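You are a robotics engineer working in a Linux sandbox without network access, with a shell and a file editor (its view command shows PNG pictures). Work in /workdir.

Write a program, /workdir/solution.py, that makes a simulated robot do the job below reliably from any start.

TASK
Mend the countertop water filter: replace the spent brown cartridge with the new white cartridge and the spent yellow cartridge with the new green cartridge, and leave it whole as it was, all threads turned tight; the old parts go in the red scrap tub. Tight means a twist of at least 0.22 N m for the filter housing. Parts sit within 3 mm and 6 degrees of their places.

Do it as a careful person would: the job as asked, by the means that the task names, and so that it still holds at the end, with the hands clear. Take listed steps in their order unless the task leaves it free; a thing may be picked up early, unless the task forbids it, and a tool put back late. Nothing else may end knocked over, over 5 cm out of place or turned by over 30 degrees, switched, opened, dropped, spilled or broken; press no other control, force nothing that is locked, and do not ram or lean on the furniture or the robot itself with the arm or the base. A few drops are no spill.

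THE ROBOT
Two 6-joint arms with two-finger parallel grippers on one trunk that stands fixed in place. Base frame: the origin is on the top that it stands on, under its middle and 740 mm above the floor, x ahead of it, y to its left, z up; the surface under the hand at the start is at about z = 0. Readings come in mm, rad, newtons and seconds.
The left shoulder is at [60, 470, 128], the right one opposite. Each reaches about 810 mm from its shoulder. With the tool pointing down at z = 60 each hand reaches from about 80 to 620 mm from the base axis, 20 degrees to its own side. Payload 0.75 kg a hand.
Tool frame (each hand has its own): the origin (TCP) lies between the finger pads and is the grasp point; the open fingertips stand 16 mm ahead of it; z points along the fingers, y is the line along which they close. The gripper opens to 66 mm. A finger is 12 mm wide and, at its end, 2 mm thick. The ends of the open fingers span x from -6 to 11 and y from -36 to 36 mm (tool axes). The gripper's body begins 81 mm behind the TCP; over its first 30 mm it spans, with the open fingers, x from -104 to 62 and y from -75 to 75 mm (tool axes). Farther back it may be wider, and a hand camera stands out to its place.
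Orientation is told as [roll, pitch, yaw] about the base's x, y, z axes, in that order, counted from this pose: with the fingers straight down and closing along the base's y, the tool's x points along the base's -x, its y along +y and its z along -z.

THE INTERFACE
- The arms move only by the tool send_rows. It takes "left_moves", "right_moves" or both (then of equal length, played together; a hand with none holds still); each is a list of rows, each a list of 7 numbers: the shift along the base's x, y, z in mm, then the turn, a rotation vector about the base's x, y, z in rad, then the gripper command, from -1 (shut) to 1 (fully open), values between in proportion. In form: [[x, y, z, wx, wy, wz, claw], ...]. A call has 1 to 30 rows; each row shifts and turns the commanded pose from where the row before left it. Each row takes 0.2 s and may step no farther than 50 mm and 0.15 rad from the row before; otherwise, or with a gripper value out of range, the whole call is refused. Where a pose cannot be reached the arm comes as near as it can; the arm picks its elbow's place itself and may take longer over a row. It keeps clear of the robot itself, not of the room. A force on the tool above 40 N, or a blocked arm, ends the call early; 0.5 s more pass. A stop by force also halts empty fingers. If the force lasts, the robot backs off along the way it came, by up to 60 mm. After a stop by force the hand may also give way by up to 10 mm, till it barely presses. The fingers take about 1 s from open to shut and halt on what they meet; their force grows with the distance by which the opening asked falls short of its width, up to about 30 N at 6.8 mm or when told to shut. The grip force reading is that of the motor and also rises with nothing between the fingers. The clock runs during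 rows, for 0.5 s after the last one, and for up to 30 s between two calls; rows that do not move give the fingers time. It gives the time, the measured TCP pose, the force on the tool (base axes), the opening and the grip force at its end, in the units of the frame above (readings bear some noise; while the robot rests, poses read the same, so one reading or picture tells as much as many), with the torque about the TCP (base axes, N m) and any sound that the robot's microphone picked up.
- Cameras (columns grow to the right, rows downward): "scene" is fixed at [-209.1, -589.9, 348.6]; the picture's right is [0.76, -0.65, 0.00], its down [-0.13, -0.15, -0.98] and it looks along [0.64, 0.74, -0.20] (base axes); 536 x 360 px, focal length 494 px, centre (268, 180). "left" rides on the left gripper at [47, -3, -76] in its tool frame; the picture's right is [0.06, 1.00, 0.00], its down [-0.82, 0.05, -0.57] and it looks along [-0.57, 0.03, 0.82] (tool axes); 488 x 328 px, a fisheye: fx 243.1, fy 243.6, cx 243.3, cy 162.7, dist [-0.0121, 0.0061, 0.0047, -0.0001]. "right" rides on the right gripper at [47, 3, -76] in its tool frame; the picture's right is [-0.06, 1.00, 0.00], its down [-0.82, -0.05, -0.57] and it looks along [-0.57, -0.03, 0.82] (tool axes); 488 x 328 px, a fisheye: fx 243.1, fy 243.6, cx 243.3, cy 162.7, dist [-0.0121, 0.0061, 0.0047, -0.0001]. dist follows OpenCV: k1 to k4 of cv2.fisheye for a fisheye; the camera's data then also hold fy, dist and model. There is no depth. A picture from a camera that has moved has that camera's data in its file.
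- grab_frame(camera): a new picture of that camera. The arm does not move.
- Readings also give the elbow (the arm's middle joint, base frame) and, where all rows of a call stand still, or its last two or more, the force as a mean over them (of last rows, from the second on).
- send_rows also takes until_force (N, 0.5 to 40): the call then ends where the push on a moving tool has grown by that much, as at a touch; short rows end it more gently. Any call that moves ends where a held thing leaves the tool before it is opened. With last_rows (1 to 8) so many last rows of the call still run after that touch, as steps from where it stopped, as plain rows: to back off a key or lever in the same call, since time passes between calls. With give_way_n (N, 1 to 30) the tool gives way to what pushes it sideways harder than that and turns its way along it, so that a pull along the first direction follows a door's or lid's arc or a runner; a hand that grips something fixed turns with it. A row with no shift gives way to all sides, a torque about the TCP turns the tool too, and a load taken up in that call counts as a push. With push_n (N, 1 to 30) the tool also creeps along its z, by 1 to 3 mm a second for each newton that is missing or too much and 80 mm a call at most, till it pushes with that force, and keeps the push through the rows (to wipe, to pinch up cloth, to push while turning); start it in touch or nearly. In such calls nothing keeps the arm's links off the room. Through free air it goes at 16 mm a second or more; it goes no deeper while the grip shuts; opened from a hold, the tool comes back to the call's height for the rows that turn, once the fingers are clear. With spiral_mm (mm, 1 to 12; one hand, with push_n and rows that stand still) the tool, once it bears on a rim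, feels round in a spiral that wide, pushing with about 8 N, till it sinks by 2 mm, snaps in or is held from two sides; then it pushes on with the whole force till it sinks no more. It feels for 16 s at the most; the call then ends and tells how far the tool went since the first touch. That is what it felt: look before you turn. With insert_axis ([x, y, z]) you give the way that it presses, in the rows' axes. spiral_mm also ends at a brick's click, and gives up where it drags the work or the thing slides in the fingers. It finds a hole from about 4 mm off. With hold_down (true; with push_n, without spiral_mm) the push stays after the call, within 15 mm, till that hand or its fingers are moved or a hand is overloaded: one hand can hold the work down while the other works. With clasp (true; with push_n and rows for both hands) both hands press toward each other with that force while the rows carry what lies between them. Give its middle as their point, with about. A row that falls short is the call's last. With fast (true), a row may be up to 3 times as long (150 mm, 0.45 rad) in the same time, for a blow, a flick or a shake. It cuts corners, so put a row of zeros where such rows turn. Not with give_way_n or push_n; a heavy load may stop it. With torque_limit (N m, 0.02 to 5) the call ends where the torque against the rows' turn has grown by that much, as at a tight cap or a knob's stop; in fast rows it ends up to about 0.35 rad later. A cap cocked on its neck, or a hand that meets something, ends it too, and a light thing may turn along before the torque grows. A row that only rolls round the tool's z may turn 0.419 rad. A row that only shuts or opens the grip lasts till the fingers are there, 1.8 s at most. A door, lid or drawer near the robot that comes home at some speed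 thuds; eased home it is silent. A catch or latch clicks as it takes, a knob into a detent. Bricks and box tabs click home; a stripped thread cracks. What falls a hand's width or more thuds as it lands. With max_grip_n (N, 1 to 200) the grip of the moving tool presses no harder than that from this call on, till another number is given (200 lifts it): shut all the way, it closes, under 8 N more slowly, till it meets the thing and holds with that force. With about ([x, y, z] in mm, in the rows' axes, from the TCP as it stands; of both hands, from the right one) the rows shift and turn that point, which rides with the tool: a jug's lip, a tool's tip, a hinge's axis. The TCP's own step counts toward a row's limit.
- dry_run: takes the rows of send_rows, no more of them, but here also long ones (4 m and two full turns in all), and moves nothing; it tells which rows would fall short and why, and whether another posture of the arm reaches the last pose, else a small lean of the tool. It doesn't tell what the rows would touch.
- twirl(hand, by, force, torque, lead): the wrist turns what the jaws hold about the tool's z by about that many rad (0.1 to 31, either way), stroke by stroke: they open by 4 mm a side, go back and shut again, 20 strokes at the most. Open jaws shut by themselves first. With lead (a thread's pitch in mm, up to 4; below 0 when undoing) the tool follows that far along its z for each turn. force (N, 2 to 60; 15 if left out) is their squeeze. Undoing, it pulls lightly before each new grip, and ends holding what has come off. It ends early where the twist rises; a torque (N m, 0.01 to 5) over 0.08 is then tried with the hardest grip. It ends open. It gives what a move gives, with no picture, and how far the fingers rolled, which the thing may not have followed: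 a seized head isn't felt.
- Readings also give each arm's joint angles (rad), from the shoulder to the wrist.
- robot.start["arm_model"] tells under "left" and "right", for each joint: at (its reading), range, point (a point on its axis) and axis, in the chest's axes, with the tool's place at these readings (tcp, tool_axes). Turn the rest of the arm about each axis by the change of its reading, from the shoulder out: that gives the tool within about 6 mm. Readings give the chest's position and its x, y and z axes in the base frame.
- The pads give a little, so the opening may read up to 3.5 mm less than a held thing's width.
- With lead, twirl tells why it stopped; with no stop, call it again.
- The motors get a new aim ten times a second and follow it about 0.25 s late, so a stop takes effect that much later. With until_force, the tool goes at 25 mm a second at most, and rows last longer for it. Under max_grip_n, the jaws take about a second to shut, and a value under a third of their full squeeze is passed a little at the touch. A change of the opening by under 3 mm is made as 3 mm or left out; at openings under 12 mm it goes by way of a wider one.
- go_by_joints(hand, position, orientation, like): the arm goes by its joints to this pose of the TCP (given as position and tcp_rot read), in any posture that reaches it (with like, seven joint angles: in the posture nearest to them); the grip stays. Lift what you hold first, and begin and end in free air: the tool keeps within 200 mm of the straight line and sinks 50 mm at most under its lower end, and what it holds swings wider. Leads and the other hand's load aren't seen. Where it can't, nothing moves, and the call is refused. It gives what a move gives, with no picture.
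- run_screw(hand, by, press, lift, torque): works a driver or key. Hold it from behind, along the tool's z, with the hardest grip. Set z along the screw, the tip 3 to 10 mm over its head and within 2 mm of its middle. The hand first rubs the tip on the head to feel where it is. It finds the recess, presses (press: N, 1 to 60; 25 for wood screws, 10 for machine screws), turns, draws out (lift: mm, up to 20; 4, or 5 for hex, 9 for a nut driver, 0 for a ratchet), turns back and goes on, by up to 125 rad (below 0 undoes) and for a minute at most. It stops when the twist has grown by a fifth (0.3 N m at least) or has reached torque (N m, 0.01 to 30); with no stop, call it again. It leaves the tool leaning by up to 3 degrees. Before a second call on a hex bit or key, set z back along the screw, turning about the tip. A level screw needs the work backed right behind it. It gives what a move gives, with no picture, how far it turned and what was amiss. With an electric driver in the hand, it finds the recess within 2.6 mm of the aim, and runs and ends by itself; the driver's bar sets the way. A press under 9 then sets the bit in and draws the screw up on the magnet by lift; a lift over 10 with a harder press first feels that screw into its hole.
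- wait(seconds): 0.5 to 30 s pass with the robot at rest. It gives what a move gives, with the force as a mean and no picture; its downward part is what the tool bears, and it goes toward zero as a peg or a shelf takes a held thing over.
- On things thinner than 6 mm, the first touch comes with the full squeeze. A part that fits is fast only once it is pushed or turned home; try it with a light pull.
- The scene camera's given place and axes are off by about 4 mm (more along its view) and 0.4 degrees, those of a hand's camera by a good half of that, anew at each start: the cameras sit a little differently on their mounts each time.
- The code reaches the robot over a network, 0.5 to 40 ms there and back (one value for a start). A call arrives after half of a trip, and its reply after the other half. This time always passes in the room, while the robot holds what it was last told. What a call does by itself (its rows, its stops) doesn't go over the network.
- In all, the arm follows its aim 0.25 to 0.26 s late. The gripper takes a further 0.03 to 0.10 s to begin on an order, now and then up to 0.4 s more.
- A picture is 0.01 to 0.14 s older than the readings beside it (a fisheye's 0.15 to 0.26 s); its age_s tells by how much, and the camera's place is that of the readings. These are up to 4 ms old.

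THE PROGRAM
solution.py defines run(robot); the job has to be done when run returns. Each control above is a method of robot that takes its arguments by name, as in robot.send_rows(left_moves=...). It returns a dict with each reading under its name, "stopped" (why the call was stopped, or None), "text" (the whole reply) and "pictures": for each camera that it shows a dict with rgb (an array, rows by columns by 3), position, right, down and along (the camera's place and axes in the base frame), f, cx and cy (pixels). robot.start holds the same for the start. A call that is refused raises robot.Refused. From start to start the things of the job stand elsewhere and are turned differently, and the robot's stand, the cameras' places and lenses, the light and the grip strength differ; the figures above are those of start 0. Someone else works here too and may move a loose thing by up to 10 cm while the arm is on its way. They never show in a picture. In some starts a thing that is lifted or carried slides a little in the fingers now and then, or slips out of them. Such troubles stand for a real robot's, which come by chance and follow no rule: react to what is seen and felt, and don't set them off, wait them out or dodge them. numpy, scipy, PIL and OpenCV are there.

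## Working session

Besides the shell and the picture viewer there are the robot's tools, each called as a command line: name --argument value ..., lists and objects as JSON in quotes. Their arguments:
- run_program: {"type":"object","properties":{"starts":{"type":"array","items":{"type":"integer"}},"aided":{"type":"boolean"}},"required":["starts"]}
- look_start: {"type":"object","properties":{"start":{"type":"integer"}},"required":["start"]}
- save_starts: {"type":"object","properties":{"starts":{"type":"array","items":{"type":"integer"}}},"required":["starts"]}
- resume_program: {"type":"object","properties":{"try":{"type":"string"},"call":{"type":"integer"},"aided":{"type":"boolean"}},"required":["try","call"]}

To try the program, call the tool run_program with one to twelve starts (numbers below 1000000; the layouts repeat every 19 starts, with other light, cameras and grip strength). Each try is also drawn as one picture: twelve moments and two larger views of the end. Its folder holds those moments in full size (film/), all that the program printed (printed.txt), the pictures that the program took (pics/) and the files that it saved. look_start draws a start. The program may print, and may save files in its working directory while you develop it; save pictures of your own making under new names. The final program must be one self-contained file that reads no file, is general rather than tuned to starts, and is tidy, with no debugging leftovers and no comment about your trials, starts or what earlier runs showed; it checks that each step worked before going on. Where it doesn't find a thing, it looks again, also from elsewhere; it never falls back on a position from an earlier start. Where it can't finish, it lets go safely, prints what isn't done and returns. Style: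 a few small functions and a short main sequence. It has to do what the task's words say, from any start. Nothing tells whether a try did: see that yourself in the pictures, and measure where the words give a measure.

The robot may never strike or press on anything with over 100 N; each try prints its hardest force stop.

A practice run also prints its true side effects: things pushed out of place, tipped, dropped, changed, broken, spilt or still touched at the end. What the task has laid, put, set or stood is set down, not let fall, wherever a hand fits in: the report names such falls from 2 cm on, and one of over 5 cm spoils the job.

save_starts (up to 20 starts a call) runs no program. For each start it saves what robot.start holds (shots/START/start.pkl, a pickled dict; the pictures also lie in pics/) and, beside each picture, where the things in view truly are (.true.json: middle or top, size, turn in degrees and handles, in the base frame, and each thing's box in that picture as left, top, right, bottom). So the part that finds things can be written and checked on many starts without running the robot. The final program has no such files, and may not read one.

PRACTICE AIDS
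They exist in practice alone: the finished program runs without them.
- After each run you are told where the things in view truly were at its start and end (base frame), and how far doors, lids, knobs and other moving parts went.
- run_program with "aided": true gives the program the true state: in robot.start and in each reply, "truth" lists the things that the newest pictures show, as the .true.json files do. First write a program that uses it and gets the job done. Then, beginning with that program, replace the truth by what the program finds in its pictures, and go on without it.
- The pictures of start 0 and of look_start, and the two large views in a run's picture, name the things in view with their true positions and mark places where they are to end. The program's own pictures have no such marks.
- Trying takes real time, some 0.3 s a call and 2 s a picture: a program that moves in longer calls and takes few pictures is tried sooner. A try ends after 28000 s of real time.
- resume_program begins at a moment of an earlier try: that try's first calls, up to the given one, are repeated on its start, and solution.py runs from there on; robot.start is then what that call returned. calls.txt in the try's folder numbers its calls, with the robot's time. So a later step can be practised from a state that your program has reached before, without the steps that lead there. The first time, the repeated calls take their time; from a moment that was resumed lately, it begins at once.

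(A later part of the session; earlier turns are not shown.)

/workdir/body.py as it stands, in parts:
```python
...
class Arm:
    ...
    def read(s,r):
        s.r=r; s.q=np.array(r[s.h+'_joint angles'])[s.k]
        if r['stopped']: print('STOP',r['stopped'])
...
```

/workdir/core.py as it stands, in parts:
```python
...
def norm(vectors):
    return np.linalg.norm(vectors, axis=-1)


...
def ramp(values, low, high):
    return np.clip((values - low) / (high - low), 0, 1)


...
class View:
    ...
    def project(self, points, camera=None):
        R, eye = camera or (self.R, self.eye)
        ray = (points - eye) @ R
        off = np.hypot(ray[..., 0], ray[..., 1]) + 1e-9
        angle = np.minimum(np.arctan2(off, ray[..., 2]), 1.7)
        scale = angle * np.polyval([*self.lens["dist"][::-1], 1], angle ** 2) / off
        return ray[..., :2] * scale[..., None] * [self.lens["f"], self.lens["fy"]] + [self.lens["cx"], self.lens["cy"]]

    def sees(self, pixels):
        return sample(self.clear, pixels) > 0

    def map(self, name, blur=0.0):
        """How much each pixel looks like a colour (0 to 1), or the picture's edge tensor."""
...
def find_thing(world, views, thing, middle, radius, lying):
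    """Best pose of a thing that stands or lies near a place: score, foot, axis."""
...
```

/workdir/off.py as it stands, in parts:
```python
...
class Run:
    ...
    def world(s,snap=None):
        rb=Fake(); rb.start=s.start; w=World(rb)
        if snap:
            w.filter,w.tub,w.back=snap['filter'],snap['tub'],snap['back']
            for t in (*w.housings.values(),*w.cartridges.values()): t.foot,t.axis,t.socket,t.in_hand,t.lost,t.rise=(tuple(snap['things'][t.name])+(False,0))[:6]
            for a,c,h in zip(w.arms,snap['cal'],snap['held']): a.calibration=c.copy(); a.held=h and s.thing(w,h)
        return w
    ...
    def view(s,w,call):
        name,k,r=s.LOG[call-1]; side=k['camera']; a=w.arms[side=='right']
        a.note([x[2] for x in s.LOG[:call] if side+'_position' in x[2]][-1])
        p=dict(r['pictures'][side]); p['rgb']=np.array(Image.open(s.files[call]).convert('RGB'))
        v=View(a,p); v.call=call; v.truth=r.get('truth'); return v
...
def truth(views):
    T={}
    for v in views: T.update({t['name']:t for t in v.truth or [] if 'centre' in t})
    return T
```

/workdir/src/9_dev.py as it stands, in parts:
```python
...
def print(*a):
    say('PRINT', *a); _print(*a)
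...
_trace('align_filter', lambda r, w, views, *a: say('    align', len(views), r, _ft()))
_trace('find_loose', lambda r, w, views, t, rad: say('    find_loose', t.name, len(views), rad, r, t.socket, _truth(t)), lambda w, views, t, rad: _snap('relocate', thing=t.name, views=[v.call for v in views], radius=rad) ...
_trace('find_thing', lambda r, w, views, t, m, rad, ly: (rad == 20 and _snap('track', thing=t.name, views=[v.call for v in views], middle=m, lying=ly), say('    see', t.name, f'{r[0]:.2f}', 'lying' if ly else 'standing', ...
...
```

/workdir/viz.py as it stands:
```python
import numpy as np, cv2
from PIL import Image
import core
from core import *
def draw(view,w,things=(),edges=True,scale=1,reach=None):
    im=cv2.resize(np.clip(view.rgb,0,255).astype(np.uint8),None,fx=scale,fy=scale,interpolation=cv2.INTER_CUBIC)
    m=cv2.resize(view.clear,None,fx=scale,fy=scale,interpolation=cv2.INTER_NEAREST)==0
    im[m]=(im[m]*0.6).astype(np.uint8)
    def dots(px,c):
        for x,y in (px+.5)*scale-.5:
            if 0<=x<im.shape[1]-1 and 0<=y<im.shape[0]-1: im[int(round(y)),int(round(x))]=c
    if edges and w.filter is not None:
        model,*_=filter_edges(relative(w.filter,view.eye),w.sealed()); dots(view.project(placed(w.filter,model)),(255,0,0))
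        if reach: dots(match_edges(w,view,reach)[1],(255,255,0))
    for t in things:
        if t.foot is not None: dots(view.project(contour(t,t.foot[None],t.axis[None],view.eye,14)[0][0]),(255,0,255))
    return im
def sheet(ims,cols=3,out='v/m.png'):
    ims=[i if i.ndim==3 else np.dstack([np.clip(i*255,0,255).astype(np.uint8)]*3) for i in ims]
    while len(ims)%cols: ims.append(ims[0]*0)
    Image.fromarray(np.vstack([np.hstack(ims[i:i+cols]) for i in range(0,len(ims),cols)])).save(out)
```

```bash
cd /workdir && cat src/3_vision.py
```

```text
# ---------------------------------------------------------------- pictures

class View:
    """A hand camera's picture with the posture it was taken from."""

    def __init__(self, arm, picture):
        self.arm, self.lens, self.angles = arm, picture, arm.angles
        self.rgb = np.asarray(picture["rgb"], np.float32)
        self.maps = {}
        self.aim()
        rows, columns = np.indices(self.rgb.shape[:2])
        self.clear = (np.hypot(columns - picture["cx"], rows - picture["cy"]) < 1.05 * picture["f"]).astype(np.uint8)
        cv2.rectangle(self.clear, (0, 0), (columns.max(), rows.max()), 0, 5)
        finger = np.array([(12, -1, 18), (12, 6, 18), (-7, -1, 18), (20, 44, -35), (22, 60, -74),
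                           (-40, 60, -74), (-25, 0, -70)]) + [0, arm.gap / 2, 0]
        outline = np.vstack([np.linspace(a, b, 5) for a, b in itertools.combinations(finger, 2)])
        R, p = arm.pose()
        for side in (-1, 1):
            hull = cv2.convexHull(self.project(outline * [1, side, 1] @ R.T + p).astype(np.int32))
            cv2.fillConvexPoly(self.clear, hull, 0)

    def hide(self, thing):
        outline = self.project(contour(thing, thing.foot[None], thing.axis[None], self.eye, 8)[0][0])
        outline = (outline[:, None] + lattice([-4, 4], [-4, 4])).reshape(-1, 2)
        cv2.fillConvexPoly(self.clear, cv2.convexHull(outline.astype(np.int32)), 0)

    def aim(self):
        self.R, self.eye = self.arm.camera(self.angles, self.arm.calibration)

    def project(self, points, camera=None):
        R, eye = camera or (self.R, self.eye)
        ray = (points - eye) @ R
        off = np.hypot(ray[..., 0], ray[..., 1]) + 1e-9
        angle = np.minimum(np.arctan2(off, ray[..., 2]), 1.7)
        scale = angle * np.polyval([*self.lens["dist"][::-1], 1], angle ** 2) / off
        return ray[..., :2] * scale[..., None] * [self.lens["f"], self.lens["fy"]] + [self.lens["cx"], self.lens["cy"]]

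    def sees(self, pixels):
        return sample(self.clear, pixels) > 0

    def map(self, name, blur=0.0):
        """How much each pixel looks like a colour (0 to 1), or the picture's edge tensor."""
        if (name, blur) not in self.maps:
            if blur:
                image = cv2.GaussianBlur(self.map(name), (0, 0), blur)
            else:
                image = edge_tensor(self.rgb) if name == "edges" else likeness(self.rgb, self.clear, name)
            self.maps[name, blur] = image
        return self.maps[name, blur]


def sample(image, pixels):
    flat = pixels.reshape(-1, 2).astype(np.float32)
    padded = np.pad(flat, ((0, 1024 - len(flat) % 1024), (0, 0))).reshape(-1, 1024, 2)
    values = cv2.remap(image, padded, None, cv2.INTER_LINEAR)
    return values.reshape(-1, *image.shape[2:])[:len(flat)].reshape(pixels.shape[:-1] + image.shape[2:])


def likeness(rgb, clear, colour):
    logs = np.log(rgb + 12)
    grey = (clear > 0) & (np.ptp(logs, axis=2) < 0.3) & (rgb[..., 1] > 45)
    table = np.median(logs[grey], axis=0) if grey.sum() > 500 else np.full(3, 4.9, np.float32)
    r, g, b = np.moveaxis(logs - table, -1, 0)
    if colour == "glow":
        return np.min([r, g, b], axis=0)
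    if colour == "blue":
        return ramp(np.minimum(b - r, 2.5 * (b - g)), 0.12, 0.5)
    if colour == "red":
        return ramp(r - np.maximum(g, b), 0.45, 0.8) * ramp(g - b, 0.45, 0.3)
    if colour == "green":
        return ramp(g - np.maximum(r, b), 0.1, 0.35)
    if colour == "yellow":
        return ramp(g - b, 0.25, 0.55) * ramp(abs(r - g - 0.1), 0.32, 0.2)
    if colour == "brown":
        return ramp(r - g, 0.14, 0.3) * ramp(g - b, 0.1, 0.25) * ramp(g, 0.1, -0.1)
    return ramp(6 * (r - b) + 1.2 * g, -0.3, 1.3) * ramp(np.ptp([r, g, b], axis=0), 0.42, 0.3)


def edge_tensor(rgb):
    logs = cv2.GaussianBlur(np.log(rgb + 25), (0, 0), 0.8)
    across, down = (cv2.Sobel(logs, cv2.CV_32F, *order, scale=0.125) for order in ((1, 0), (0, 1)))
    return np.dstack([(across * across).mean(2), (across * down).mean(2), (down * down).mean(2)])


def table_map(views, colour, height, cells):
    """Over each cell of the table, at a height: 1 if the views show a colour, -1 if not, 0 if it is unseen."""
    points = np.c_[cells, np.full(len(cells), height)]
    total, count = 0.0, 0.01
    for view in views:
        pixels = view.project(points)
        seen = view.sees(pixels) * (view.eye[2] / norm(points - view.eye)) ** 2
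        total, count = total + seen * (2 * sample(view.map(colour), pixels) - 1), count + seen
    return total / count


def find_slab(views, colour, height, size, step=4.0):
    """Flat pose (x, y, yaw) of the rectangle of a colour and size, and how well it fits (up to 1)."""
    xs, ys = np.arange(-150, 700, step), np.arange(-550, 550, step)
    shown = table_map(views, colour, height, lattice(xs, ys)).reshape(len(xs), len(ys)).astype(np.float32)
    shown = np.maximum(shown, 0.3 * shown)
    span = np.arange(-int(norm(size) / 2 / step) - 6, int(norm(size) / 2 / step) + 7) * step
    best = (-1.0, None)
    for yaw in np.arange(-np.pi / 2, np.pi / 2, np.pi / 60):
        beyond = (abs(lattice(span, span) @ rot(UP * yaw)[:2, :2]) - np.divide(size, 2)).max(1)
        kernel = np.where(beyond < 20, ramp(beyond, step / 2, -step / 2) * 2 - 1, 0) / (beyond < 20).sum()
        _, score, _, (j, i) = cv2.minMaxLoc(cv2.filter2D(shown, -1, kernel.reshape(len(span), -1)))
        best = max(best, (score, [xs[i], ys[j], yaw]), key=lambda found: found[0])
    return np.array(best[1]), best[0]


# ---------------------------------------------------------------- seeing the filter

OUTLINE, LABEL, TOP = range(3)


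def filter_edges(eye, tops):
    """Edge points of the filter seen from a place in its frame: points, tangents, inward ways, kinds."""
    edges = []
    lengthwise = np.linspace(BASE_ENDS[0] + 12, BASE_ENDS[1] - 12, 60)
    crosswise = np.linspace(12 - BASE_HALF_WIDTH, BASE_HALF_WIDTH - 12, 20)
    for out, offset in zip(level(np.arange(4) * np.pi / 2),
                           (BASE_HALF_WIDTH, BASE_ENDS[1], BASE_HALF_WIDTH, -BASE_ENDS[0])):
        along, long = abs(out[[1, 0, 2]]), abs(out[0]) > 0.5
        middle = out * (offset - BASE_FILLET) + UP * (BASE_FILLET if eye @ out > offset else BASE_TOP - BASE_FILLET)
        sight = (eye - middle) * (1 - along)
        graze = unit(np.cross(along, sight))
        graze = graze * np.sign(graze @ out) + unit(sight) * BASE_FILLET / norm(sight)
        edges.append((middle + BASE_FILLET * graze + np.outer(lengthwise if long else crosswise, along),
                      along, -graze, OUTLINE))
        reach, half = LABEL_HALF if long else LABEL_HALF[::-1]
        for y in SOCKETS.values():
            spread = np.outer(np.linspace(2.5 - half, half - 2.5, 10 if long else 5), along)
            edges.append(([LABEL_X, y, BASE_TOP + 0.3] + out * reach + spread, along, out, LABEL))
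    for y in tops:   # the far half of a cartridge's top, where the housing's lid shows it
        out = level(np.arctan2(y - eye[1], -eye[0]) + np.linspace(-1.8, 1.8, 29))
        points = [0, y, BASE_TOP + CARTRIDGE[1] - 1.7] + 16.3 * out
        shown = norm((points + (eye - points) * 22 / (eye[2] - points[0, 2]))[:, :2] - [0, y]) < 22
        edges.append((points[shown], np.cross(UP, out)[shown], -out[shown], TOP))
    points, along, inward = (np.vstack([np.broadcast_to(e[k], e[0].shape) for e in edges]) for k in range(3))
    return points, along, inward, np.concatenate([np.full(len(e[0]), e[3]) for e in edges])


def behind(points, eye, thing, margin=3.5):
    """Which points a thing hides."""
    sights = points + np.linspace(0, 1, 40)[:, None, None] * (eye - points)
    return (thing.distance(sights) < margin).any(0)


def match_edges(world, view, reach):
    """Look for the filter's edges within some pixels: model points, pixels found, normals, number sought."""
    pose = world.filter
    model, along, inward, kinds = filter_edges(relative(pose, view.eye), world.sealed())
    pixels, ahead, within = (view.project(placed(pose, model + way / 2)) for way in (0, along, inward))
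    normals = unit(ahead - pixels)[:, ::-1] * [1, -1]
    normals *= np.sign(((within - pixels) * normals).sum(1))[:, None]
    sought = view.sees(pixels) & ((kinds == OUTLINE) | (reach < 9))
    for thing in world.screens():
        sought[sought] &= ~behind(placed(pose, model[sought]), view.eye, thing) | (kinds[sought] == TOP)
    model, inward, pixels, normals, kinds = (a[sought] for a in (model, inward, pixels, normals, kinds))
    offsets = np.arange(-reach - 4, reach + 4.1, 0.5)
    lines = pixels[:, None] + offsets[:, None] * normals[:, None]
    blue = view.map("blue") if reach < 9 else cv2.morphologyEx(view.map("blue"), cv2.MORPH_CLOSE, np.ones((19, 19)))
    inside, colours = sample(blue, lines), sample(view.rgb, lines)
    on_top = kinds == TOP
    if on_top.any():
        spots = (model + 16.3 * inward)[on_top, None] + lattice([-8, 0, 8], [-8, 0, 8], [1.7])
        own = np.median(sample(view.rgb, view.project(placed(pose, spots))), axis=1)[:, None]
        inside[on_top] = ramp(norm(np.log((colours[on_top] + 15) / (own + 15))), 0.48, 0.08)
    steps = (inside[:, 13:-3] + inside[:, 11:-5] - inside[:, 5:-11] - inside[:, 3:-13]) / 2
    index = (steps * (1 - 0.3 * abs(offsets[8:-8]) / reach)).argmax(1) + 8
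    for _ in range(2):   # to a fraction of a pixel, by how the two sides' colours mix
        window = np.take_along_axis(colours, (index[:, None] + np.arange(-4, 5))[..., None], 1)
        change = window[:, -2:].mean(1, keepdims=True) - window[:, :2].mean(1, keepdims=True)
        mix = ((window - window[:, :2].mean(1, keepdims=True)) * change).sum(2) / ((change ** 2).sum(2) + 1e-6)
        found = offsets[index] + 4.5 * (0.5 - np.clip(mix, 0, 1).mean(1))
        index = np.clip(np.round(2 * (found - offsets[0])).astype(int), 4, len(offsets) - 5)
    good = (steps.max(1) > 0.36) & view.sees(pixels + (found - 3)[:, None] * normals)
    return model[good], (pixels + found[:, None] * normals)[good], normals[good], len(model)


CALIBRATION_SPREAD = np.r_[np.radians([1.2, 0.8, 0.8, 2.5, 2.5, 3.0, 0.3, 0.3, 0.3]), 2.5, 2.5, 2.5]


def adjust(world, views, matches, arms, soft):
    """Fit the filter's pose and the given arms' calibration to matched edges; gives the misses in pixels."""
    first = world.filter.copy()
    spread = np.r_[(50.0, 50.0, 0.3) if len(views) > 1 else (8.0, 8.0, 0.006), np.tile(CALIBRATION_SPREAD, len(arms))]

    def misses(x):
        state, parts = dict(zip(arms, (x * spread)[3:].reshape(-1, 12))), []
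        for view, (model, pixels, normals, _) in zip(views, matches):
            camera = view.arm.camera(view.angles, state[view.arm]) if arms else None
            parts.append(((view.project(placed(first + (x * spread)[:3], model), camera) - pixels) * normals).sum(1))
        return np.concatenate(parts)

    def cost(x):
        miss = misses(x) / soft
        return np.r_[0.3 * np.sign(miss) * np.sqrt(np.log1p(miss ** 2)), x]

    x = np.concatenate([np.zeros(3)] + [arm.calibration for arm in arms]) / spread
    x = least_squares(cost, x, max_nfev=8, x_scale="jac").x
    world.set_filter(first + (x * spread)[:3])
    for arm, values in zip(arms, (x * spread)[3:].reshape(-1, 12)):
        arm.calibration = values
    for view in views:
        view.aim()
    return misses(x)


def align_filter(world, views, reaches, arms=()):
    """Refine the filter's pose and the given arms' calibration. True if most of its edges fit."""
    for reach in reaches:
        matches = [match_edges(world, view, reach) for view in views]
        fitting = (abs(adjust(world, views, matches, arms, max(0.6, reach / 4))) < 1.8).sum()
    return fitting > max(25, 0.65 * sum(match[3] for match in matches))


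def find_filter(world, views, arms=()):
    """Find the filter anywhere in the views; with arms, calibrate them on it."""
    middle = np.mean(BASE_ENDS)
    slab, _ = find_slab(views, "blue", BASE_TOP, (2 * BASE_HALF_WIDTH, np.ptp(BASE_ENDS)))
    world.set_filter(np.r_[placed(slab, [0, -middle, 0])[:2], slab[2]])
    align_filter(world, views, (24, 16, 10), arms)
    turned = np.r_[placed(world.filter, [0, 2 * middle, 0])[:2], world.filter[2] + np.pi]
    label = [LABEL_X, SOCKETS["yellow"], 0] + lattice([-5, 0, 5], [-12, 0, 12], [0])
    world.set_filter(max(world.filter, turned, key=lambda pose: (
        table_map(views, "green", BASE_TOP, placed(pose, label)[:, :2]).clip(0).mean() + 0.1 * np.cos(pose[2]))))
    return align_filter(world, views, (8, 5, 3), arms)


def calibrate(world, views):
    """Calibrate each arm on the filter by itself, then bring the two to agree."""
    matches = []
    for arm in world.arms:
        own = [view for view in views if view.arm is arm]
        find_filter(world, own, [arm])
        matches += [match_edges(world, view, 3) for view in own]
    adjust(world, views, matches, world.arms, 30.0)
    return align_filter(world, views, (8, 5, 3), world.arms)


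# ---------------------------------------------------------------- seeing cartridges and housings

class Thing:
    """A cylinder with the middle of its foot at `foot` and its axis toward its top."""

    def __init__(self, name, size, foot=None, axis=UP, colour=None):
        self.name, (self.radius, self.length), self.colour = name, size, colour
        self.foot, self.axis = foot, axis
        self.lost = foot is None   # whether it has to be sought before it is taken
        self.socket = None         # the socket that it sits in or on
        self.rise = 0.0            # how far a housing is up its thread
        self.in_hand = None        # foot and axis in the tool's frame while it is held

    def at(self, part):
        return self.foot + self.axis * self.length * part

    def distance(self, points):
        along = (points - self.foot) @ self.axis
        radial = norm(points - self.foot - along[..., None] * self.axis) - self.radius
        return box_distance(np.stack([radial, abs(along - self.length / 2) - self.length / 2], -1))


def box_distance(beyond):
    return norm(np.maximum(beyond, 0)) + np.minimum(beyond.max(-1), 0)


def radial_ways(feet, axes, eye, angles):
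    """For many poses, the ways out from the axis at some angles from the side that faces the eye."""
    near = unit(np.cross(axes, np.cross(eye - feet, axes)))[:, None]
    return np.cos(angles)[..., None] * near + np.sin(angles)[..., None] * np.cross(axes[:, None], near)


def contour(thing, feet, axes, eye, count):
    """Points on the outline of a thing at many poses, and its tangents, in six runs of `count` points."""
    height = ((eye - feet) * axes).sum(-1, keepdims=True)
    graze = np.arccos(np.minimum(thing.radius / (norm(np.cross(eye - feet, axes))[:, None] + 1e-9), 1))
    spread = np.linspace(-1, 1, 2 * count)
    rims = [np.where(faces, np.pi + (np.pi - graze) * spread, graze * spread)
            for faces in (height < 0, height > thing.length)]
    out = radial_ways(feet, axes, eye, np.hstack([*rims, graze * np.ones(count), -graze * np.ones(count)]))
    sides = np.linspace(8, thing.length - 8, count)
    heights = np.r_[np.full(2 * count, 1.2), np.full(2 * count, thing.length - 1.5), sides, sides]
    along = np.where((np.arange(6 * count) < 4 * count)[:, None], np.cross(axes[:, None], out), axes[:, None])
    return feet[:, None] + heights[:, None] * axes[:, None] + (thing.radius - 0.2) * out, along


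def squash(values, half):
    return values / (abs(values) + half)


def collar_evidence(view, feet, axes, blur):
    """How much a white ring stands out where a housing's mouth would be (-1 to 1)."""
    out = radial_ways(feet, axes, view.eye, np.linspace(-1.1, 1.1, 9))
    pixels = [view.project(feet[:, None] + radius * out + height * axes[:, None]) for radius, height in COLLAR]
    outer, ring, inner = (sample(view.map("glow", 0.5 * blur), one) for one in pixels)
    return ((squash(ring - inner, 0.15) + 0.6 * squash(ring - outer, 0.15)) / 1.6 * view.sees(pixels[1])).mean(1)


def evidence(view, thing, feet, axes, blur, count):
    """How well a view shows a thing at each of many poses (up to 1), and how much of its outline is in sight."""
    points, along = contour(thing, feet, axes, view.eye, count)
    pixels = view.project(points)
    tangents = unit(view.project(points + along) - pixels)
    tensor, tx, ty = sample(view.map("edges", blur), pixels), tangents[..., 0], tangents[..., 1]
    lengthwise = tensor[..., 0] * tx * tx + 2 * tensor[..., 1] * tx * ty + tensor[..., 2] * ty * ty
    crosswise = tensor[..., 0] + tensor[..., 2] - lengthwise
    score = squash(np.maximum(np.sqrt(abs(crosswise)) - 1.5 * np.sqrt(abs(lengthwise)), 0), 0.015)
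    if thing.colour:
        outward = tangents[..., ::-1] * [1, -1]
        middle = view.project(feet + axes * thing.length / 2)[:, None]
        outward *= np.sign(((pixels - middle) * outward).sum(-1, keepdims=True)) * (1 + 1.5 * blur)
        inner, outer = (sample(view.map(thing.colour, blur), pixels + way) for way in (-outward, outward))
        if thing.in_hand is None:
            score = 0.5 * score * (0.3 + 0.7 * ramp(inner, 0, 0.5)) + 0.5 * squash(inner - outer, 0.15)
        else:   # the hand's shade changes its colour
            score = 0.7 * score + 0.3 * squash(np.maximum(inner - outer, 0), 0.15)
    else:
        score = 0.7 * score + 0.4 * collar_evidence(view, feet, axes, blur)[:, None]
    seen, runs = view.sees(pixels), norm(np.diff(pixels.reshape(len(feet), 6, count, 2), axis=2)).sum(2)
    weights = seen * np.repeat(ramp(runs, 0, 12), count, 1)
    return (score * weights).sum(1) / np.maximum(weights.sum(1), 1.2 * count), seen.mean(1)


def rate(views, thing, feet, axes, blur=0.5, count=10):
    """The views' evidence for each pose, weighted by how well they can see it."""
    total, weights = 0.0, 0.02
    for view in views:
        score, seen = evidence(view, thing, feet, axes, blur, count)
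        weight = seen ** 2 * (300 / norm(feet - view.eye)) ** 2
        total, weights = total + weight * score, weights + weight
    return total / weights


def climb(views, thing, shape, start, spread, stiffness=0.0):
    """Narrow a cloud of pose parameters, which shape() turns into feet and axes, down to: score, foot, axis."""
    random, best, scatter = np.random.default_rng(0), np.array(start, float), np.diag(np.square(spread))
    for blur in (2.5, 2.0, 1.5, 1.0, 0.7, 0.5, 0.5):
        trials = random.multivariate_normal(best, scatter, 20 * len(best) ** 2)
        scores = rate(views, thing, *shape(trials), blur) - stiffness * (((trials - start) / spread) ** 2).sum(1)
        elite = trials[np.argsort(-scores)[:len(trials) // 8]]
        best, scatter = elite.mean(0), 1.5 * np.cov(elite.T) + np.diag(np.square(spread)) / 900
    feet, axes = shape(best[None])
    return rate(views, thing, feet, axes)[0], feet[0], axes[0]


def peaks(places, scores, count, apart=25.0):
    """Indices of the best scores at places that lie apart."""
    scores, found = scores.copy(), []
    while len(found) < count and scores.max(initial=0) > 0:
        found.append(scores.argmax())
        scores[norm(places - places[found[-1]]) < apart] = 0
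    return found


def find_thing(world, views, thing, middle, radius, lying):
    """Best pose of a thing that stands or lies near a place: score, foot, axis."""
    def shape(x):
        axes = level(x[:, 2]) if lying else np.tile(UP, (len(x), 1))
        ground = np.c_[x[:, :2], world.floor(x[:, :2])]
        return ground + lying * (UP * thing.radius - axes * thing.length / 2), axes

    step = 7.0 if lying or radius > 40 else 3.0
    span = np.arange(-(radius // step), radius // step + 1) * step
    trials = lattice(span, span) + middle[:2]
    room = world.vacant(np.c_[trials, world.floor(trials) + thing.radius], thing)
    trials = trials[(room > thing.radius - 10) & (trials[:, 0] > TABLE_EDGE)]
    if lying:
        headings = np.arange(0, np.pi if thing.colour else 2 * np.pi, np.pi / 14)
        trials = np.c_[np.repeat(trials, len(headings), 0), np.tile(headings, len(trials))]
    found = [(0.0, thing.foot, thing.axis)]
    if len(trials):
        scores = np.concatenate([rate(views, thing, *shape(part), 2.5, 4)
                                 for part in np.array_split(trials, len(trials) // 5000 + 1)])
        found += [climb(views, thing, shape, trials[index], (3.0, 3.0, 0.1)[:2 + lying])
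                  for index in peaks(trials[:, :2], scores, 5)]
    return max(found, key=lambda one: one[0])


def rate_in_socket(world, views, thing, key):
    """How well the views show a thing standing loose in or on a socket."""
    foot = world.seat(key, thing) + UP * (0 if thing.colour else THREAD_RISE)
    return climb(views, thing, lambda x: (foot + x, np.tile(UP, (len(x), 1))), np.zeros(3), (1.5, 1.5, 1.0), 0.01)[0]


def measure_hold(view, thing):
    """Refine how a held thing sits between the fingers; it may have slid or pivoted."""
    (R, p), (foot, axis) = view.arm.pose(), thing.in_hand
    pivot = foot - axis * (foot @ axis)

    def shape(x):
        axes = rot(np.outer(x[:, 3], [0, 1, 0])) @ axis
        feet = pivot + np.outer(x[:, 0], np.cross([0, 1, 0], axis)) + np.outer(x[:, 1], [0, 1, 0])
        return (feet + axes * (foot @ axis + x[:, 2:3])) @ R.T + p, axes @ R.T

    near, far = (climb([view], thing, shape, np.zeros(4), spread, 0.008)
                 for spread in ((1.0, 0.8, 2.0, 0.012), (2.5, 0.8, 6.0, 0.12)))
    score, thing.foot, thing.axis = far if far[0] > near[0] + 0.06 else near
    thing.in_hand = (thing.foot - p) @ R, thing.axis @ R
    return score
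```

```bash
cd /workdir && cat exp/base.py exp/e1.py; cat sm.py tr.sh hs.py build.sh bx.sh; ls runs runs/014 | head -50
```

```text
def restore(robot, folder, call):
    st, L, SN = pickle.load(open('/workdir/runs/' + folder + '/log.pkl', 'rb'))
    now = robot.start; robot.start = st; w = World(robot); robot.start = now
    snap = [x for x in SN if x['call'] <= call][-1]
    w.filter, w.tub, w.back = snap['filter'], snap['tub'], snap['back']
    every = (*w.housings.values(), *w.cartridges.values())
    for t in every: t.foot, t.axis, t.socket, t.in_hand, t.lost, t.rise = snap['things'][t.name]
    last = [x[2] for x in L[:call] if 'left_position' in x[2]][-1]
    for a, c, h in zip(w.arms, snap['cal'], snap['held']):
        a.calibration = c.copy(); a.held = h and [t for t in every if t.name == h][0]
        a.note(last); a.command = a.angles.copy(); a.opening = 0.0 if h else min(OPEN, round(a.gap))
    return w
def tru(name, near):
    c = [t for t in CUR.get('truth', []) if name in t['name'] and 'centre' in t]
    if not c: return None
    t = min(c, key=lambda t: norm(np.array(t['centre'][:2]) - near[:2])); return t['centre'], t['tilt'], t['yaw']
def note(tag, arm, name='housing'):
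    r = arm.reply; s = arm.side
    _print(tag, 'tip', arm.tip_place, 'F', r[s + '_force'], 'Tz', arm.torque, 'g', arm.gap, 'j6 %.2f' % arm.angles[5], tru(name, arm.pose()[1]), (r['stopped'] or '')[:60])
def _run(robot):
    w = restore(robot, '014_start6', 200); arm = w.arms[0]; H = arm.held
    arm.sync(); R = arm.pose()[0]
    def over(z, d=(0, 0)): return aim(arm, R, w.seat('brown', H) * [1, 1, 0] + [d[0], d[1], z], UP)
    for d in [(3, -3), (-4, 0), (0, 4), (0, 0), (4, 3)]:
        arm.sync(); arm.line(*over(72)); track_filter(w, arm); arm.line(*over(62, d)); arm.settle(*over(arm.tip_place[2], d), 0.5)
        note(f'--- {d}', arm); t0 = CUR['t']
        r = robot.send_rows(left_moves=[[0, 0, 0, 0, 0, 0, -1]] * 2, push_n=8, spiral_mm=6)
        arm.note(r); arm.command = arm.angles.copy(); arm.synced = False
        _print('   %.0f s' % (CUR['t'] - t0), ' | '.join(l for l in r['text'].split('\n') if not l.startswith(('time_s', 'left_', 'right_', 'chest')))[:400]); note('spiral', arm)
        arm.send([arm.command] * 2); note('still', arm)
        twist(arm, 1.0, torque_limit=0.25); note('in', arm)
        twist(arm, -1.6, torque_limit=0.25); note('out', arm)
        arm.shift(UP * 8); note('up', arm)
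        arm.shift(UP * 10); note('up', arm)
        if not arm.holds(H) or tru('housing', arm.pose()[1])[0][2] < 112: break
import sys,glob,re
for d in sorted(sum((glob.glob(f'runs/{p}*') for p in sys.argv[1:]),[])):
    try: L=open(d+'/trace.txt').read().split('\n')
    except FileNotFoundError: print(d,'no trace'); continue
    def vals(pat): return [float(m.group(1)) for l in L for m in [re.search(pat,l)] if m]
    see=vals(r' see .* (\d\.\d\d) \w+ 20 '); hold=vals(r' hold .*cartridge (\d\.\d\d) \['); fit=vals(r'align 1 .* fit \d+/(\S+)'); n=vals(r'align 1 .* fit (\d+)/')
    sock=vals(r'in_socket .* (\S+)$'); sd=vals(r'screw_down (\S+)'); mg=vals(r' margin (\S+)')
    tq=[l.split()[-2] for l,nx in zip(L,L[1:]) if ' tighten ' in l and '>> let_go' in nx]
    print(d[5:], 'see %.2f hold %.2f fit %.2f/%d sock %s'%(min(see,default=9),min(hold,default=9),min(fit,default=9),min(n,default=0),sock[:6]),'turn',sd,'tq',tq,'margin',mg)
    for l in L:
        if ('PRINT' in l and 'mended' not in l) or 'Traceback' in l or ('   !' in l and 'torque grew' not in l): print('    ',l[:170])
# usage: tr.sh RUN [from] [to]  -- condensed trace
d=$(ls -d runs/$1* | head -1); grep -v ' roll \| grip \| swing \| line \|>> rest\| choose ' $d/trace.txt | cut -c1-${W:-175} | sed -n "${2:-1},${3:-200}p"
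import pickle,numpy as np,sys,glob
st,LOG,SNAP=pickle.load(open(glob.glob(f'/workdir/runs/{sys.argv[1]}*')[0]+'/log.pkl','rb'))
side=sys.argv[2]; y=float(sys.argv[3])
for i in range(int(sys.argv[4])-1,int(sys.argv[5])):
    n,k,r=LOG[i]
    if n in('wait','grab_frame'): continue
    T=[t for t in r.get('truth') or [] if t['name']=='filter housing' and 'centre' in t]
    t=min(T,key=lambda t:abs(t['centre'][1]-y)) if T else None
    print(i+1,len(k.get(side+'_moves',[])),*r[side+'_position'],'g',r[side+'_finger_gap'],'j6 %.2f'%r[side+'_joint angles'][6],'Fz',r[side+'_force'][2],'Tz',r[side+'_ft_torque'][2],'|',*(t['centre']+[t['tilt'],t['yaw']] if t else []))
cd /workdir && cat src/[1-8]*.py > core.py && if [ "$1" = final ]; then cp core.py solution.py; else cat core.py src/9_dev.py > solution.py; fi && python3 -c "import solution" && wc -l core.py
cd /workdir && sh build.sh >/dev/null && cat exp/base.py exp/$1.py >> solution.py && python3 -c "import solution" && echo built $1
runs:
002_start0
003_start0
004_start0
005_start0
006_start0
007_start5
008_start16
008_start18
008_start4
008_start8
009_start0
010_start0
011_start0
011_start16
012_start16
013_start0
013_start16
014_start1
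014_start2
014_start3
014_start4
014_start5
014_start6
015_start6ls: cannot access 'runs/014': No such file or directory
```

View /workdir/start0/pics/000_scene.png

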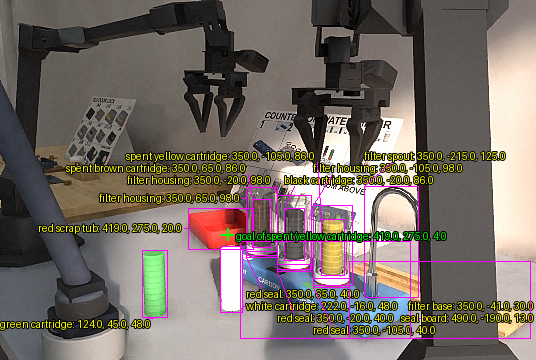

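```bash
cd /workdir && cat t7.py | head -40; W=150 sh tr.sh 014_start1 1 24; ls runs/014_start1/pics | head -30 | tr '\n' ' '
```

```text
from off import *
r=Run(sys.argv[1]); ims=[]
for c in map(int,sys.argv[2:]):
    w,v=r.at(c); held=[a.held for a in w.arms if a.held]
    if v.arm.held: measure_hold(v,v.arm.held)
    im=draw(v,w,held,scale=1.3); cv2.putText(im,str(c),(5,20),0,0.7,(255,255,0),2); ims.append(im)
    print(c,[(t['name'][:8],t['centre'],t['tilt']) for t in v.truth if 'centre' in t and ('housing' in t['name'] or 'white' in t['name']) ])
sheet(ims,2)
[0 t=0] >> survey 
[42 t=35]     slab blue 0.18
[42 t=35]     align 6 True filter [215.3 -22.9] -3.2 fit 327/0.93 err [-34.7  -2.9]
[42 t=35]     align 6 True filter [245.4 -13.6] -2.8 fit 619/0.94 err [-4.6  6.4]
[42 t=35]     slab blue 0.24
[42 t=35]     align 6 True filter [257.5 -10.2] 0.8 fit 405/0.91 err [7.5 9.8]
[42 t=35]     align 6 True filter [238.4 -19.6] 0.9 fit 855/0.92 err [-11.6   0.4]
[42 t=35]     align 12 True filter [247.5 -18.3] -1.8 fit 1475/0.93 err [-2.5  1.7]
[42 t=35]     slab red 0.66
[42 t=35]     tub 12 True [266.  302.    0.8] [([258.0, 300.0, 20.0], 49.0)]
[58 t=72]     align 16 True filter [249.4 -18.3] -0.5 fit 2101/0.92 err [-0.6  1.7]
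[73 t=100]     align 20 True filter [249.  -18.4] -0.4 fit 2723/0.93 err [-1.   1.6]
[73 t=100]     slab red 0.67
[73 t=100]     tub 12 True [258.  302.    0.8] [([258.0, 300.0, 20.0], 49.0)]
[73 t=100]     see white cartridge 0.37 standing 450 [ 38.8 131.5   0. ]
[73 t=100]     see white cartridge 0.24 lying 450 [365.  301.4  16.5]
[73 t=100]     find_loose white cartridge 12 450 False None 
[73 t=100]     see green cartridge 0.84 standing 450 [141.1  91.6   0. ]
[73 t=100]     find_loose green cartridge 12 450 True None est [141.1  91.6  47.5] tilt 0.0 err [-0.9  2.6 -0.5] truetilt 0
[73 t=100] >> search white cartridge
[114 t=173]     see white cartridge 0.36 standing 450 [ 39.3 131.1   0. ]
[114 t=173]     see white cartridge 0.22 lying 450 [362.3 297.4  16.5]
[114 t=173]     find_loose white cartridge 12 450 False None 
[114 t=173] PRINT Mishap: the white cartridge isn't in sight
000_left.json 000_left.png 000_right.json 000_right.png 000_scene.json 000_scene.png 011_left.json 011_left.png 014_left.json 014_left.png 018_left.json 018_left.png 021_left.json 021_left.png 024_left.json 024_left.png 028_left.json 028_left.png 031_right.json 031_right.png 035_right.json 035_right.png 038_right.json 038_right.png 041_right.json 041_right.png 045_right.json 045_right.png 048_right.json 048_right.png 
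```

```bash
cd /workdir && grep -n "out of reach" runs/014_start2/trace.txt | head -3 | cut -c1-500; grep -n "Mishap" runs/014_start2/trace.txt | head -4 | cut -c1-300; cat body.py | head -40
```

```text
249:[270 t=453]    ! send_rows None left hand out of reach, approached as far as the arm can: row 11 (row 11: the arm would meet the robot's body; short by 4.0 mm and 0.0 rad)
251:[271 t=454]    ! send_rows None left hand out of reach, approached as far as the arm can: row 1 (row 1: the arm would meet the robot's body; short by 24.0 mm and 0.052 rad)
261:[274 t=456]    ! send_rows None left hand out of reach, approached as far as the arm can: row 1 (row 1: the arm would meet the robot's body; short by 21.0 mm and 0.017 rad)
255:[273 t=455] PRINT Mishap: row 1 steps farther than a row can; nothing moved
267:[277 t=458] PRINT Mishap: row 1 steps farther than a row can; nothing moved
279:[281 t=460] PRINT Mishap: row 1 steps farther than a row can; nothing moved
291:[285 t=463] PRINT Mishap: row 1 steps farther than a row can; nothing moved
import numpy as np, pickle, cv2
from scipy.spatial.transform import Rotation as Rot
np.set_printoptions(precision=1,suppress=True,linewidth=200)
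DOWN=np.diag([-1.,1,-1])
def rot(v): return cv2.Rodrigues(np.asarray(v,float))[0]
def unrot(R): return Rot.from_matrix(R).as_rotvec()
LOG=[]
class Arm:
    def __init__(s,robot,h):
        s.robot=robot;s.h=h;start=robot.start
        m=start['arm_model'][h]; k=[0,1,3,4,5,6]; s.k=k
        C=np.array(start['chest axes']).T; o=np.array(start['chest position'])
        s.q0=np.array(m['at'])[k]; s.P=np.array(m['point'])[k]@C.T+o; s.A=np.array(m['axis'])[k]@C.T
        s.A/=np.linalg.norm(s.A,axis=1)[:,None]
        s.p0=C@m['tcp']+o; s.R0=Rot.from_matrix(C@np.array(m['tool_axes']).T).as_matrix()
        s.read(start); s.qc=s.q.copy(); s.up=np.array([6,12,0,5,5,5])*1e-3; s.dn=np.array([-6,-12,-20,-5,-5,-5])*1e-3
    def read(s,r):
        s.r=r; s.q=np.array(r[s.h+'_joint angles'])[s.k]
        if r['stopped']: print('STOP',r['stopped'])
    def fk(s,q):
        R=np.eye(3);t=np.zeros(3);A=[];P=[]
        for a,p,d in zip(s.A,s.P,q-s.q0):
            A.append(R@a);P.append(R@p+t); E=rot(a*d)
            t=t+R@(p-E@p); R=R@E
        p=R@s.p0+t; A=np.array(A);P=np.array(P)
        return R@s.R0,p,np.vstack([np.cross(A,p-P).T,A.T])
    def ik(s,R,p,q):
        q=q.copy()
        for i in range(40):
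            R1,p1,J=s.fk(q); d=np.linalg.solve(J,np.r_[p-p1,unrot(R@R1.T)]); q+=d*min(1,.3/max(abs(d).max(),1e-9))
        return q if abs(d).max()<1e-4 and q[2]>0.1 else None
    def sync(s):
        R,p,_=s.fk(s.q)
        r=s.robot.go_by_joints(hand=s.h,position=list(p),orientation=list(Rot.from_matrix(R@DOWN.T).as_euler('xyz')),like=s.r[s.h+'_joint angles'])
        s.qc=s.q.copy(); s.read(r); print('sync',r['time_s'],(s.qc-s.q)*1000)
    def goq(s,q,tag=''):
        n=1
        while True:
            Ps=[s.fk(s.qc+(q-s.qc)*t) for t in np.linspace(0,1,n+1)]
            rows=[[*(b[1]-a[1]),*unrot(b[0]@a[0].T),1] for a,b in zip(Ps,Ps[1:])]
```

```bash
cd /workdir && cat off.py | head -50; python3 - <<'E'
import cv2,numpy as np
ims=[cv2.imread(f'runs/014_start1/pics/{n}.png') for n in ('011_left','014_left','018_left','021_left','024_left','028_left')]
cv2.imwrite('v/m.png',np.vstack([np.hstack(ims[:3]),np.hstack(ims[3:])]))
E
grep -n "" runs/014_start2/trace.txt | sed -n 236,252p | cut -c1-200
```

```text
import pickle,glob,sys,time,numpy as np,cv2
from viz import *
np.set_printoptions(precision=1,suppress=True,linewidth=200)
class Fake: Refused=KeyError
class Run:
    def __init__(s,name):
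        s.dir=sorted(glob.glob(f'runs/{name}*'))[0] if not name.startswith('runs') else name
        s.start,s.LOG,s.SNAP=pickle.load(open(s.dir+'/log.pkl','rb')); s.looks=[x for x in s.SNAP if x['kind']=='look']
        files=sorted((f for f in glob.glob(s.dir+'/pics/*.png') if not f.split('/')[-1].startswith('000')),key=lambda f:int(f.split('/')[-1].split('_')[0]))
        s.files=dict(zip([i+1 for i,x in enumerate(s.LOG) if x[0]=='grab_frame'],files))
    def world(s,snap=None):
        rb=Fake(); rb.start=s.start; w=World(rb)
        if snap:
            w.filter,w.tub,w.back=snap['filter'],snap['tub'],snap['back']
            for t in (*w.housings.values(),*w.cartridges.values()): t.foot,t.axis,t.socket,t.in_hand,t.lost,t.rise=(tuple(snap['things'][t.name])+(False,0))[:6]
            for a,c,h in zip(w.arms,snap['cal'],snap['held']): a.calibration=c.copy(); a.held=h and s.thing(w,h)
        return w
    def thing(s,w,name): return [t for t in (*w.housings.values(),*w.cartridges.values()) if t.name==name][0]
    def view(s,w,call):
        name,k,r=s.LOG[call-1]; side=k['camera']; a=w.arms[side=='right']
        a.note([x[2] for x in s.LOG[:call] if side+'_position' in x[2]][-1])
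        p=dict(r['pictures'][side]); p['rgb']=np.array(Image.open(s.files[call]).convert('RGB'))
        v=View(a,p); v.call=call; v.truth=r.get('truth'); return v
    def at(s,call):
        sn=[x for x in s.looks if x['call']==call][0]; w=s.world(sn); return w,s.view(w,call)
    def survey(s):
        w=s.world(); return w,[s.view(w,x['call']) for x in s.looks[:20]]
def truth(views):
    T={}
    for v in views: T.update({t['name']:t for t in v.truth or [] if 'centre' in t})
    return T
236:[260 t=430]        lower r 3 p [  48.2 -154.3   93.9] tip z -0.4  F [-0.1, 0.2, 17.0] T [-0.84, -0.12, 0.04] j6 1.16 gap 52.4 -0.41591126077543095
237:[260 t=430] >> let_go right
238:[262 t=432]        grip r 1 p [  47.8 -154.1   93.9] tip z 93.9  F [-0.9, 4.0, 0.2] T [-0.14, 0.07, -0.04] j6 1.16 gap 66.0 
239:[263 t=434]        line r 1 p [  47.9 -156.9  155. ] tip z 155.0 miss [ 1.5 -0.9 -0.8] 0.3 F [0.9, 1.6, -5.5] T [0.17, -0.05, 0.03] j6 1.16 gap 66.0 
240:[265 t=435]     see housing of the yellow cartridge 0.65 standing 20 [  45.4 -154.4    0. ]
241:[265 t=435]     track housing of the yellow cartridge est [  45.4 -154.4   56. ] tilt 0.0 err [-1.6 -2.4  0. ] truetilt 0
242:[265 t=435] >> discard yellow cartridge
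243:[265 t=435]     choose left 96 95 room 4
244:[265 t=435] >> pick left yellow cartridge
245:[266 t=438]        line r 1 p [  47.4 -156.4  241.1] tip z 241.1 miss [-0.5  0.3  0.4] 0.2 F [0.9, -1.2, -5.0] T [0.06, -0.05, -0.09] j6 1.15 gap 66.0 
246:[267 t=442]        swing r 1 p [ 259.3 -421.2  292.2] tip z 292.2  F [4.9, 2.5, 3.1] T [0.1, -0.05, -0.12] j6 0.28 gap 66.0 
247:[267 t=442]     choose left 96 95 room 4
248:[268 t=444]        grip l 1 p [257.8 423.1 286.6] tip z 286.6  F [1.7, -2.9, 0.6] T [0.03, -0.15, 0.14] j6 0.22 gap 53.0 
249:[270 t=453]    ! send_rows None left hand out of reach, approached as far as the arm can: row 11 (row 11: the arm would meet the robot's body; short by 4.0 mm and 0.0 rad)
250:[270 t=453]        swing l 2 p [ 155.8 -139.9  193.7] tip z 193.7  F [2.5, 17.2, -2.4] T [0.16, 0.09, -0.03] j6 1.41 gap 53.0 
251:[271 t=454]    ! send_rows None left hand out of reach, approached as far as the arm can: row 1 (row 1: the arm would meet the robot's body; short by 24.0 mm and 0.052 rad)
252:[271 t=454]        line l 1 p [ 156.  -140.2  193.4] tip z 193.4 miss [ 1.5  2.5 40.5] 1.8 F [2.4, 19.3, -3.1] T [0.1, 0.11, -0.13] j6 1.41 gap 53.0 
```

View /workdir/v/m.png

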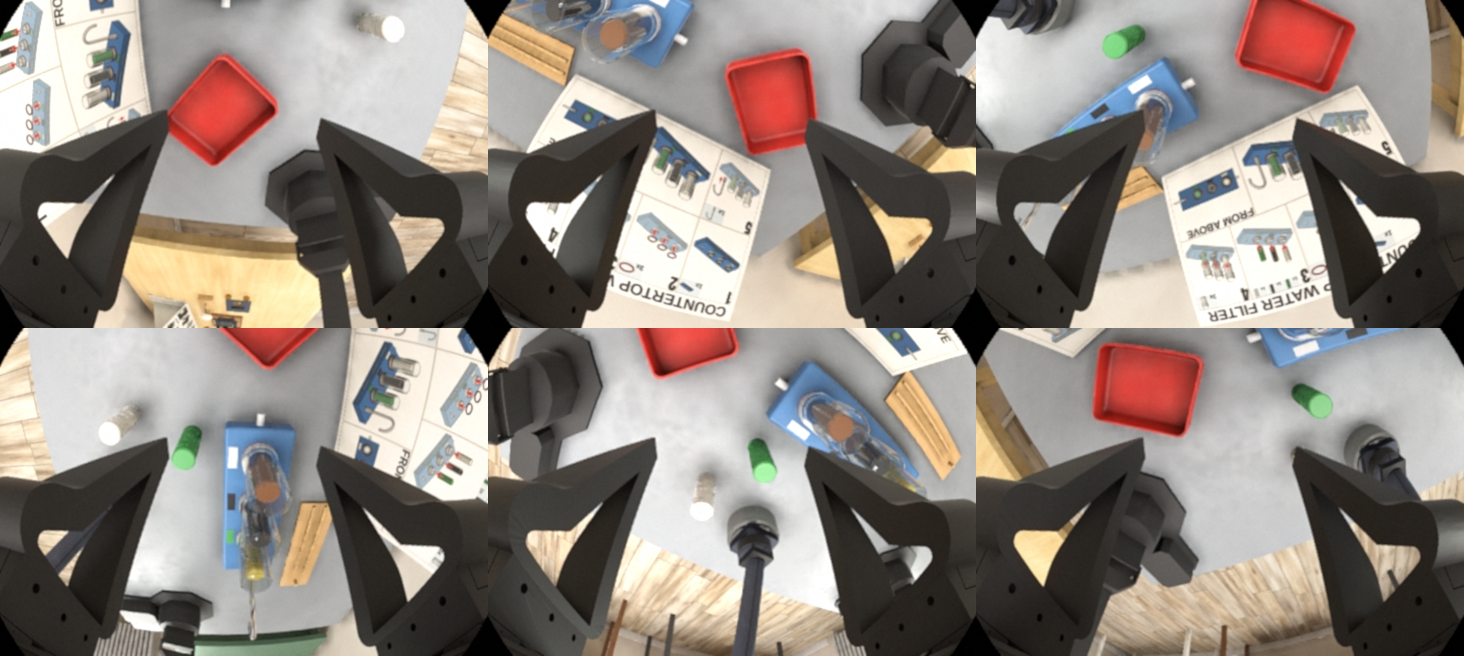

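```bash
cd /workdir && sh build.sh && cat > t8.py <<'E'
from off import *
import core
ims=[]
for name in sys.argv[1:]:
    r=Run(name); sn=[x for x in r.SNAP if x['kind']=='relocate'][0]; w=r.world(sn); views=[r.view(w,c) for c in sn['views']]
    T=truth(views)['white cartridge']['centre']; best=[]
    for v in views:
        px=v.project(np.array(T,float)[None]);
        if v.sees(px)[0] and 40<px[0,0]<448 and 40<px[0,1]<288: best.append((norm(v.eye-T),v,px[0].astype(int)))
    best.sort(key=lambda b:b[0]); row=[]
    for _,v,(x,y) in (best*3)[:3]:
        a=v.rgb[y-40:y+40,x-40:x+40]; m=np.repeat(v.map('white')[y-40:y+40,x-40:x+40,None]*255,3,2)
        row+= [a,m]
    ims.append(np.hstack(row)); print(name,T,'%.2f'%find_thing(w,views,w.cartridges['white'],np.array(T,float),20,False)[0], v.rgb[y,x], np.median(v.rgb[y-40:y+40,x-40:x+40].reshape(-1,3),0))
cv2.imwrite('v/m.png',cv2.resize(np.vstack(ims).astype(np.uint8)[...,::-1],None,fx=2,fy=2))
E
python3 t8.py 014_start1 014_start2 014_start3 014_start4 014_start5 014_start6 013_start16
```

```text
1360 core.py
014_start1 [41.0, 129.0, 48.0] 0.36 [158. 157. 146.] [173.  175.  174.5]
014_start2 [126.0, 221.0, 48.0] 0.60 [131. 112. 102.] [154. 156. 156.]
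014_start3 [130.0, 148.0, 48.0] 0.63 [179. 166. 146.] [141. 138. 132.]
014_start4 [158.0, -83.0, 48.0] 0.61 [164. 162. 149.] [103. 112. 108.]
014_start5 [161.0, -61.0, 48.0] 0.67 [188. 204. 201.] [134. 151. 158.]
014_start6 [32.0, 309.0, 48.0] 0.67 [249. 255. 255.] [144. 160. 158.]
013_start16 [-20.0, 189.0, 48.0] 0.61 [182. 180. 169.] [172. 174. 176.]
```

View /workdir/v/m.png

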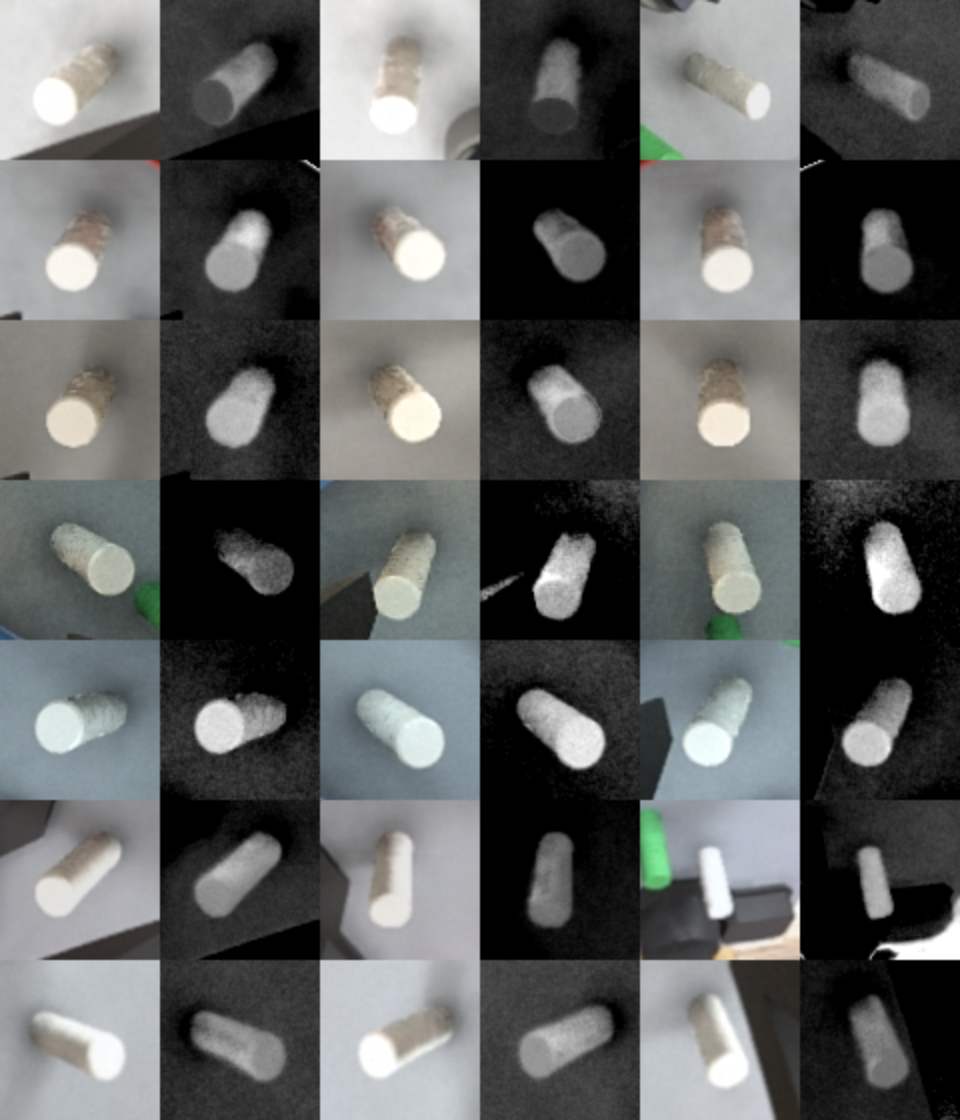

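```bash
cd /workdir && python3 - <<'E'
p='src/3_vision.py'; s=open(p).read()
s=s.replace("""    return ramp(6 * (r - b) + 1.2 * g, -0.3, 1.3) * ramp(np.ptp([r, g, b], axis=0), 0.42, 0.3)
""","""    glare = ramp(rgb.min(2), 238, 252) * ramp(g - cv2.blur(g * clear, (91, 91)), 0.02, 0.08)
    return np.maximum(ramp(6 * (r - b) + 1.2 * g, -0.3, 1.3) * ramp(np.ptp([r, g, b], axis=0), 0.42, 0.3), 0.55 * glare)
""")
open(p,'w').write(s)
E
sh build.sh && python3 t8.py 014_start1 014_start2 014_start3 014_start4 014_start5 014_start6 013_start16
```

```text
1361 core.py
014_start1 [41.0, 129.0, 48.0] 0.44 [158. 157. 146.] [173.  175.  174.5]
014_start2 [126.0, 221.0, 48.0] 0.60 [131. 112. 102.] [154. 156. 156.]
014_start3 [130.0, 148.0, 48.0] 0.64 [179. 166. 146.] [141. 138. 132.]
014_start4 [158.0, -83.0, 48.0] 0.61 [164. 162. 149.] [103. 112. 108.]
014_start5 [161.0, -61.0, 48.0] 0.67 [188. 204. 201.] [134. 151. 158.]
014_start6 [32.0, 309.0, 48.0] 0.67 [249. 255. 255.] [144. 160. 158.]
013_start16 [-20.0, 189.0, 48.0] 0.61 [182. 180. 169.] [172. 174. 176.]
```

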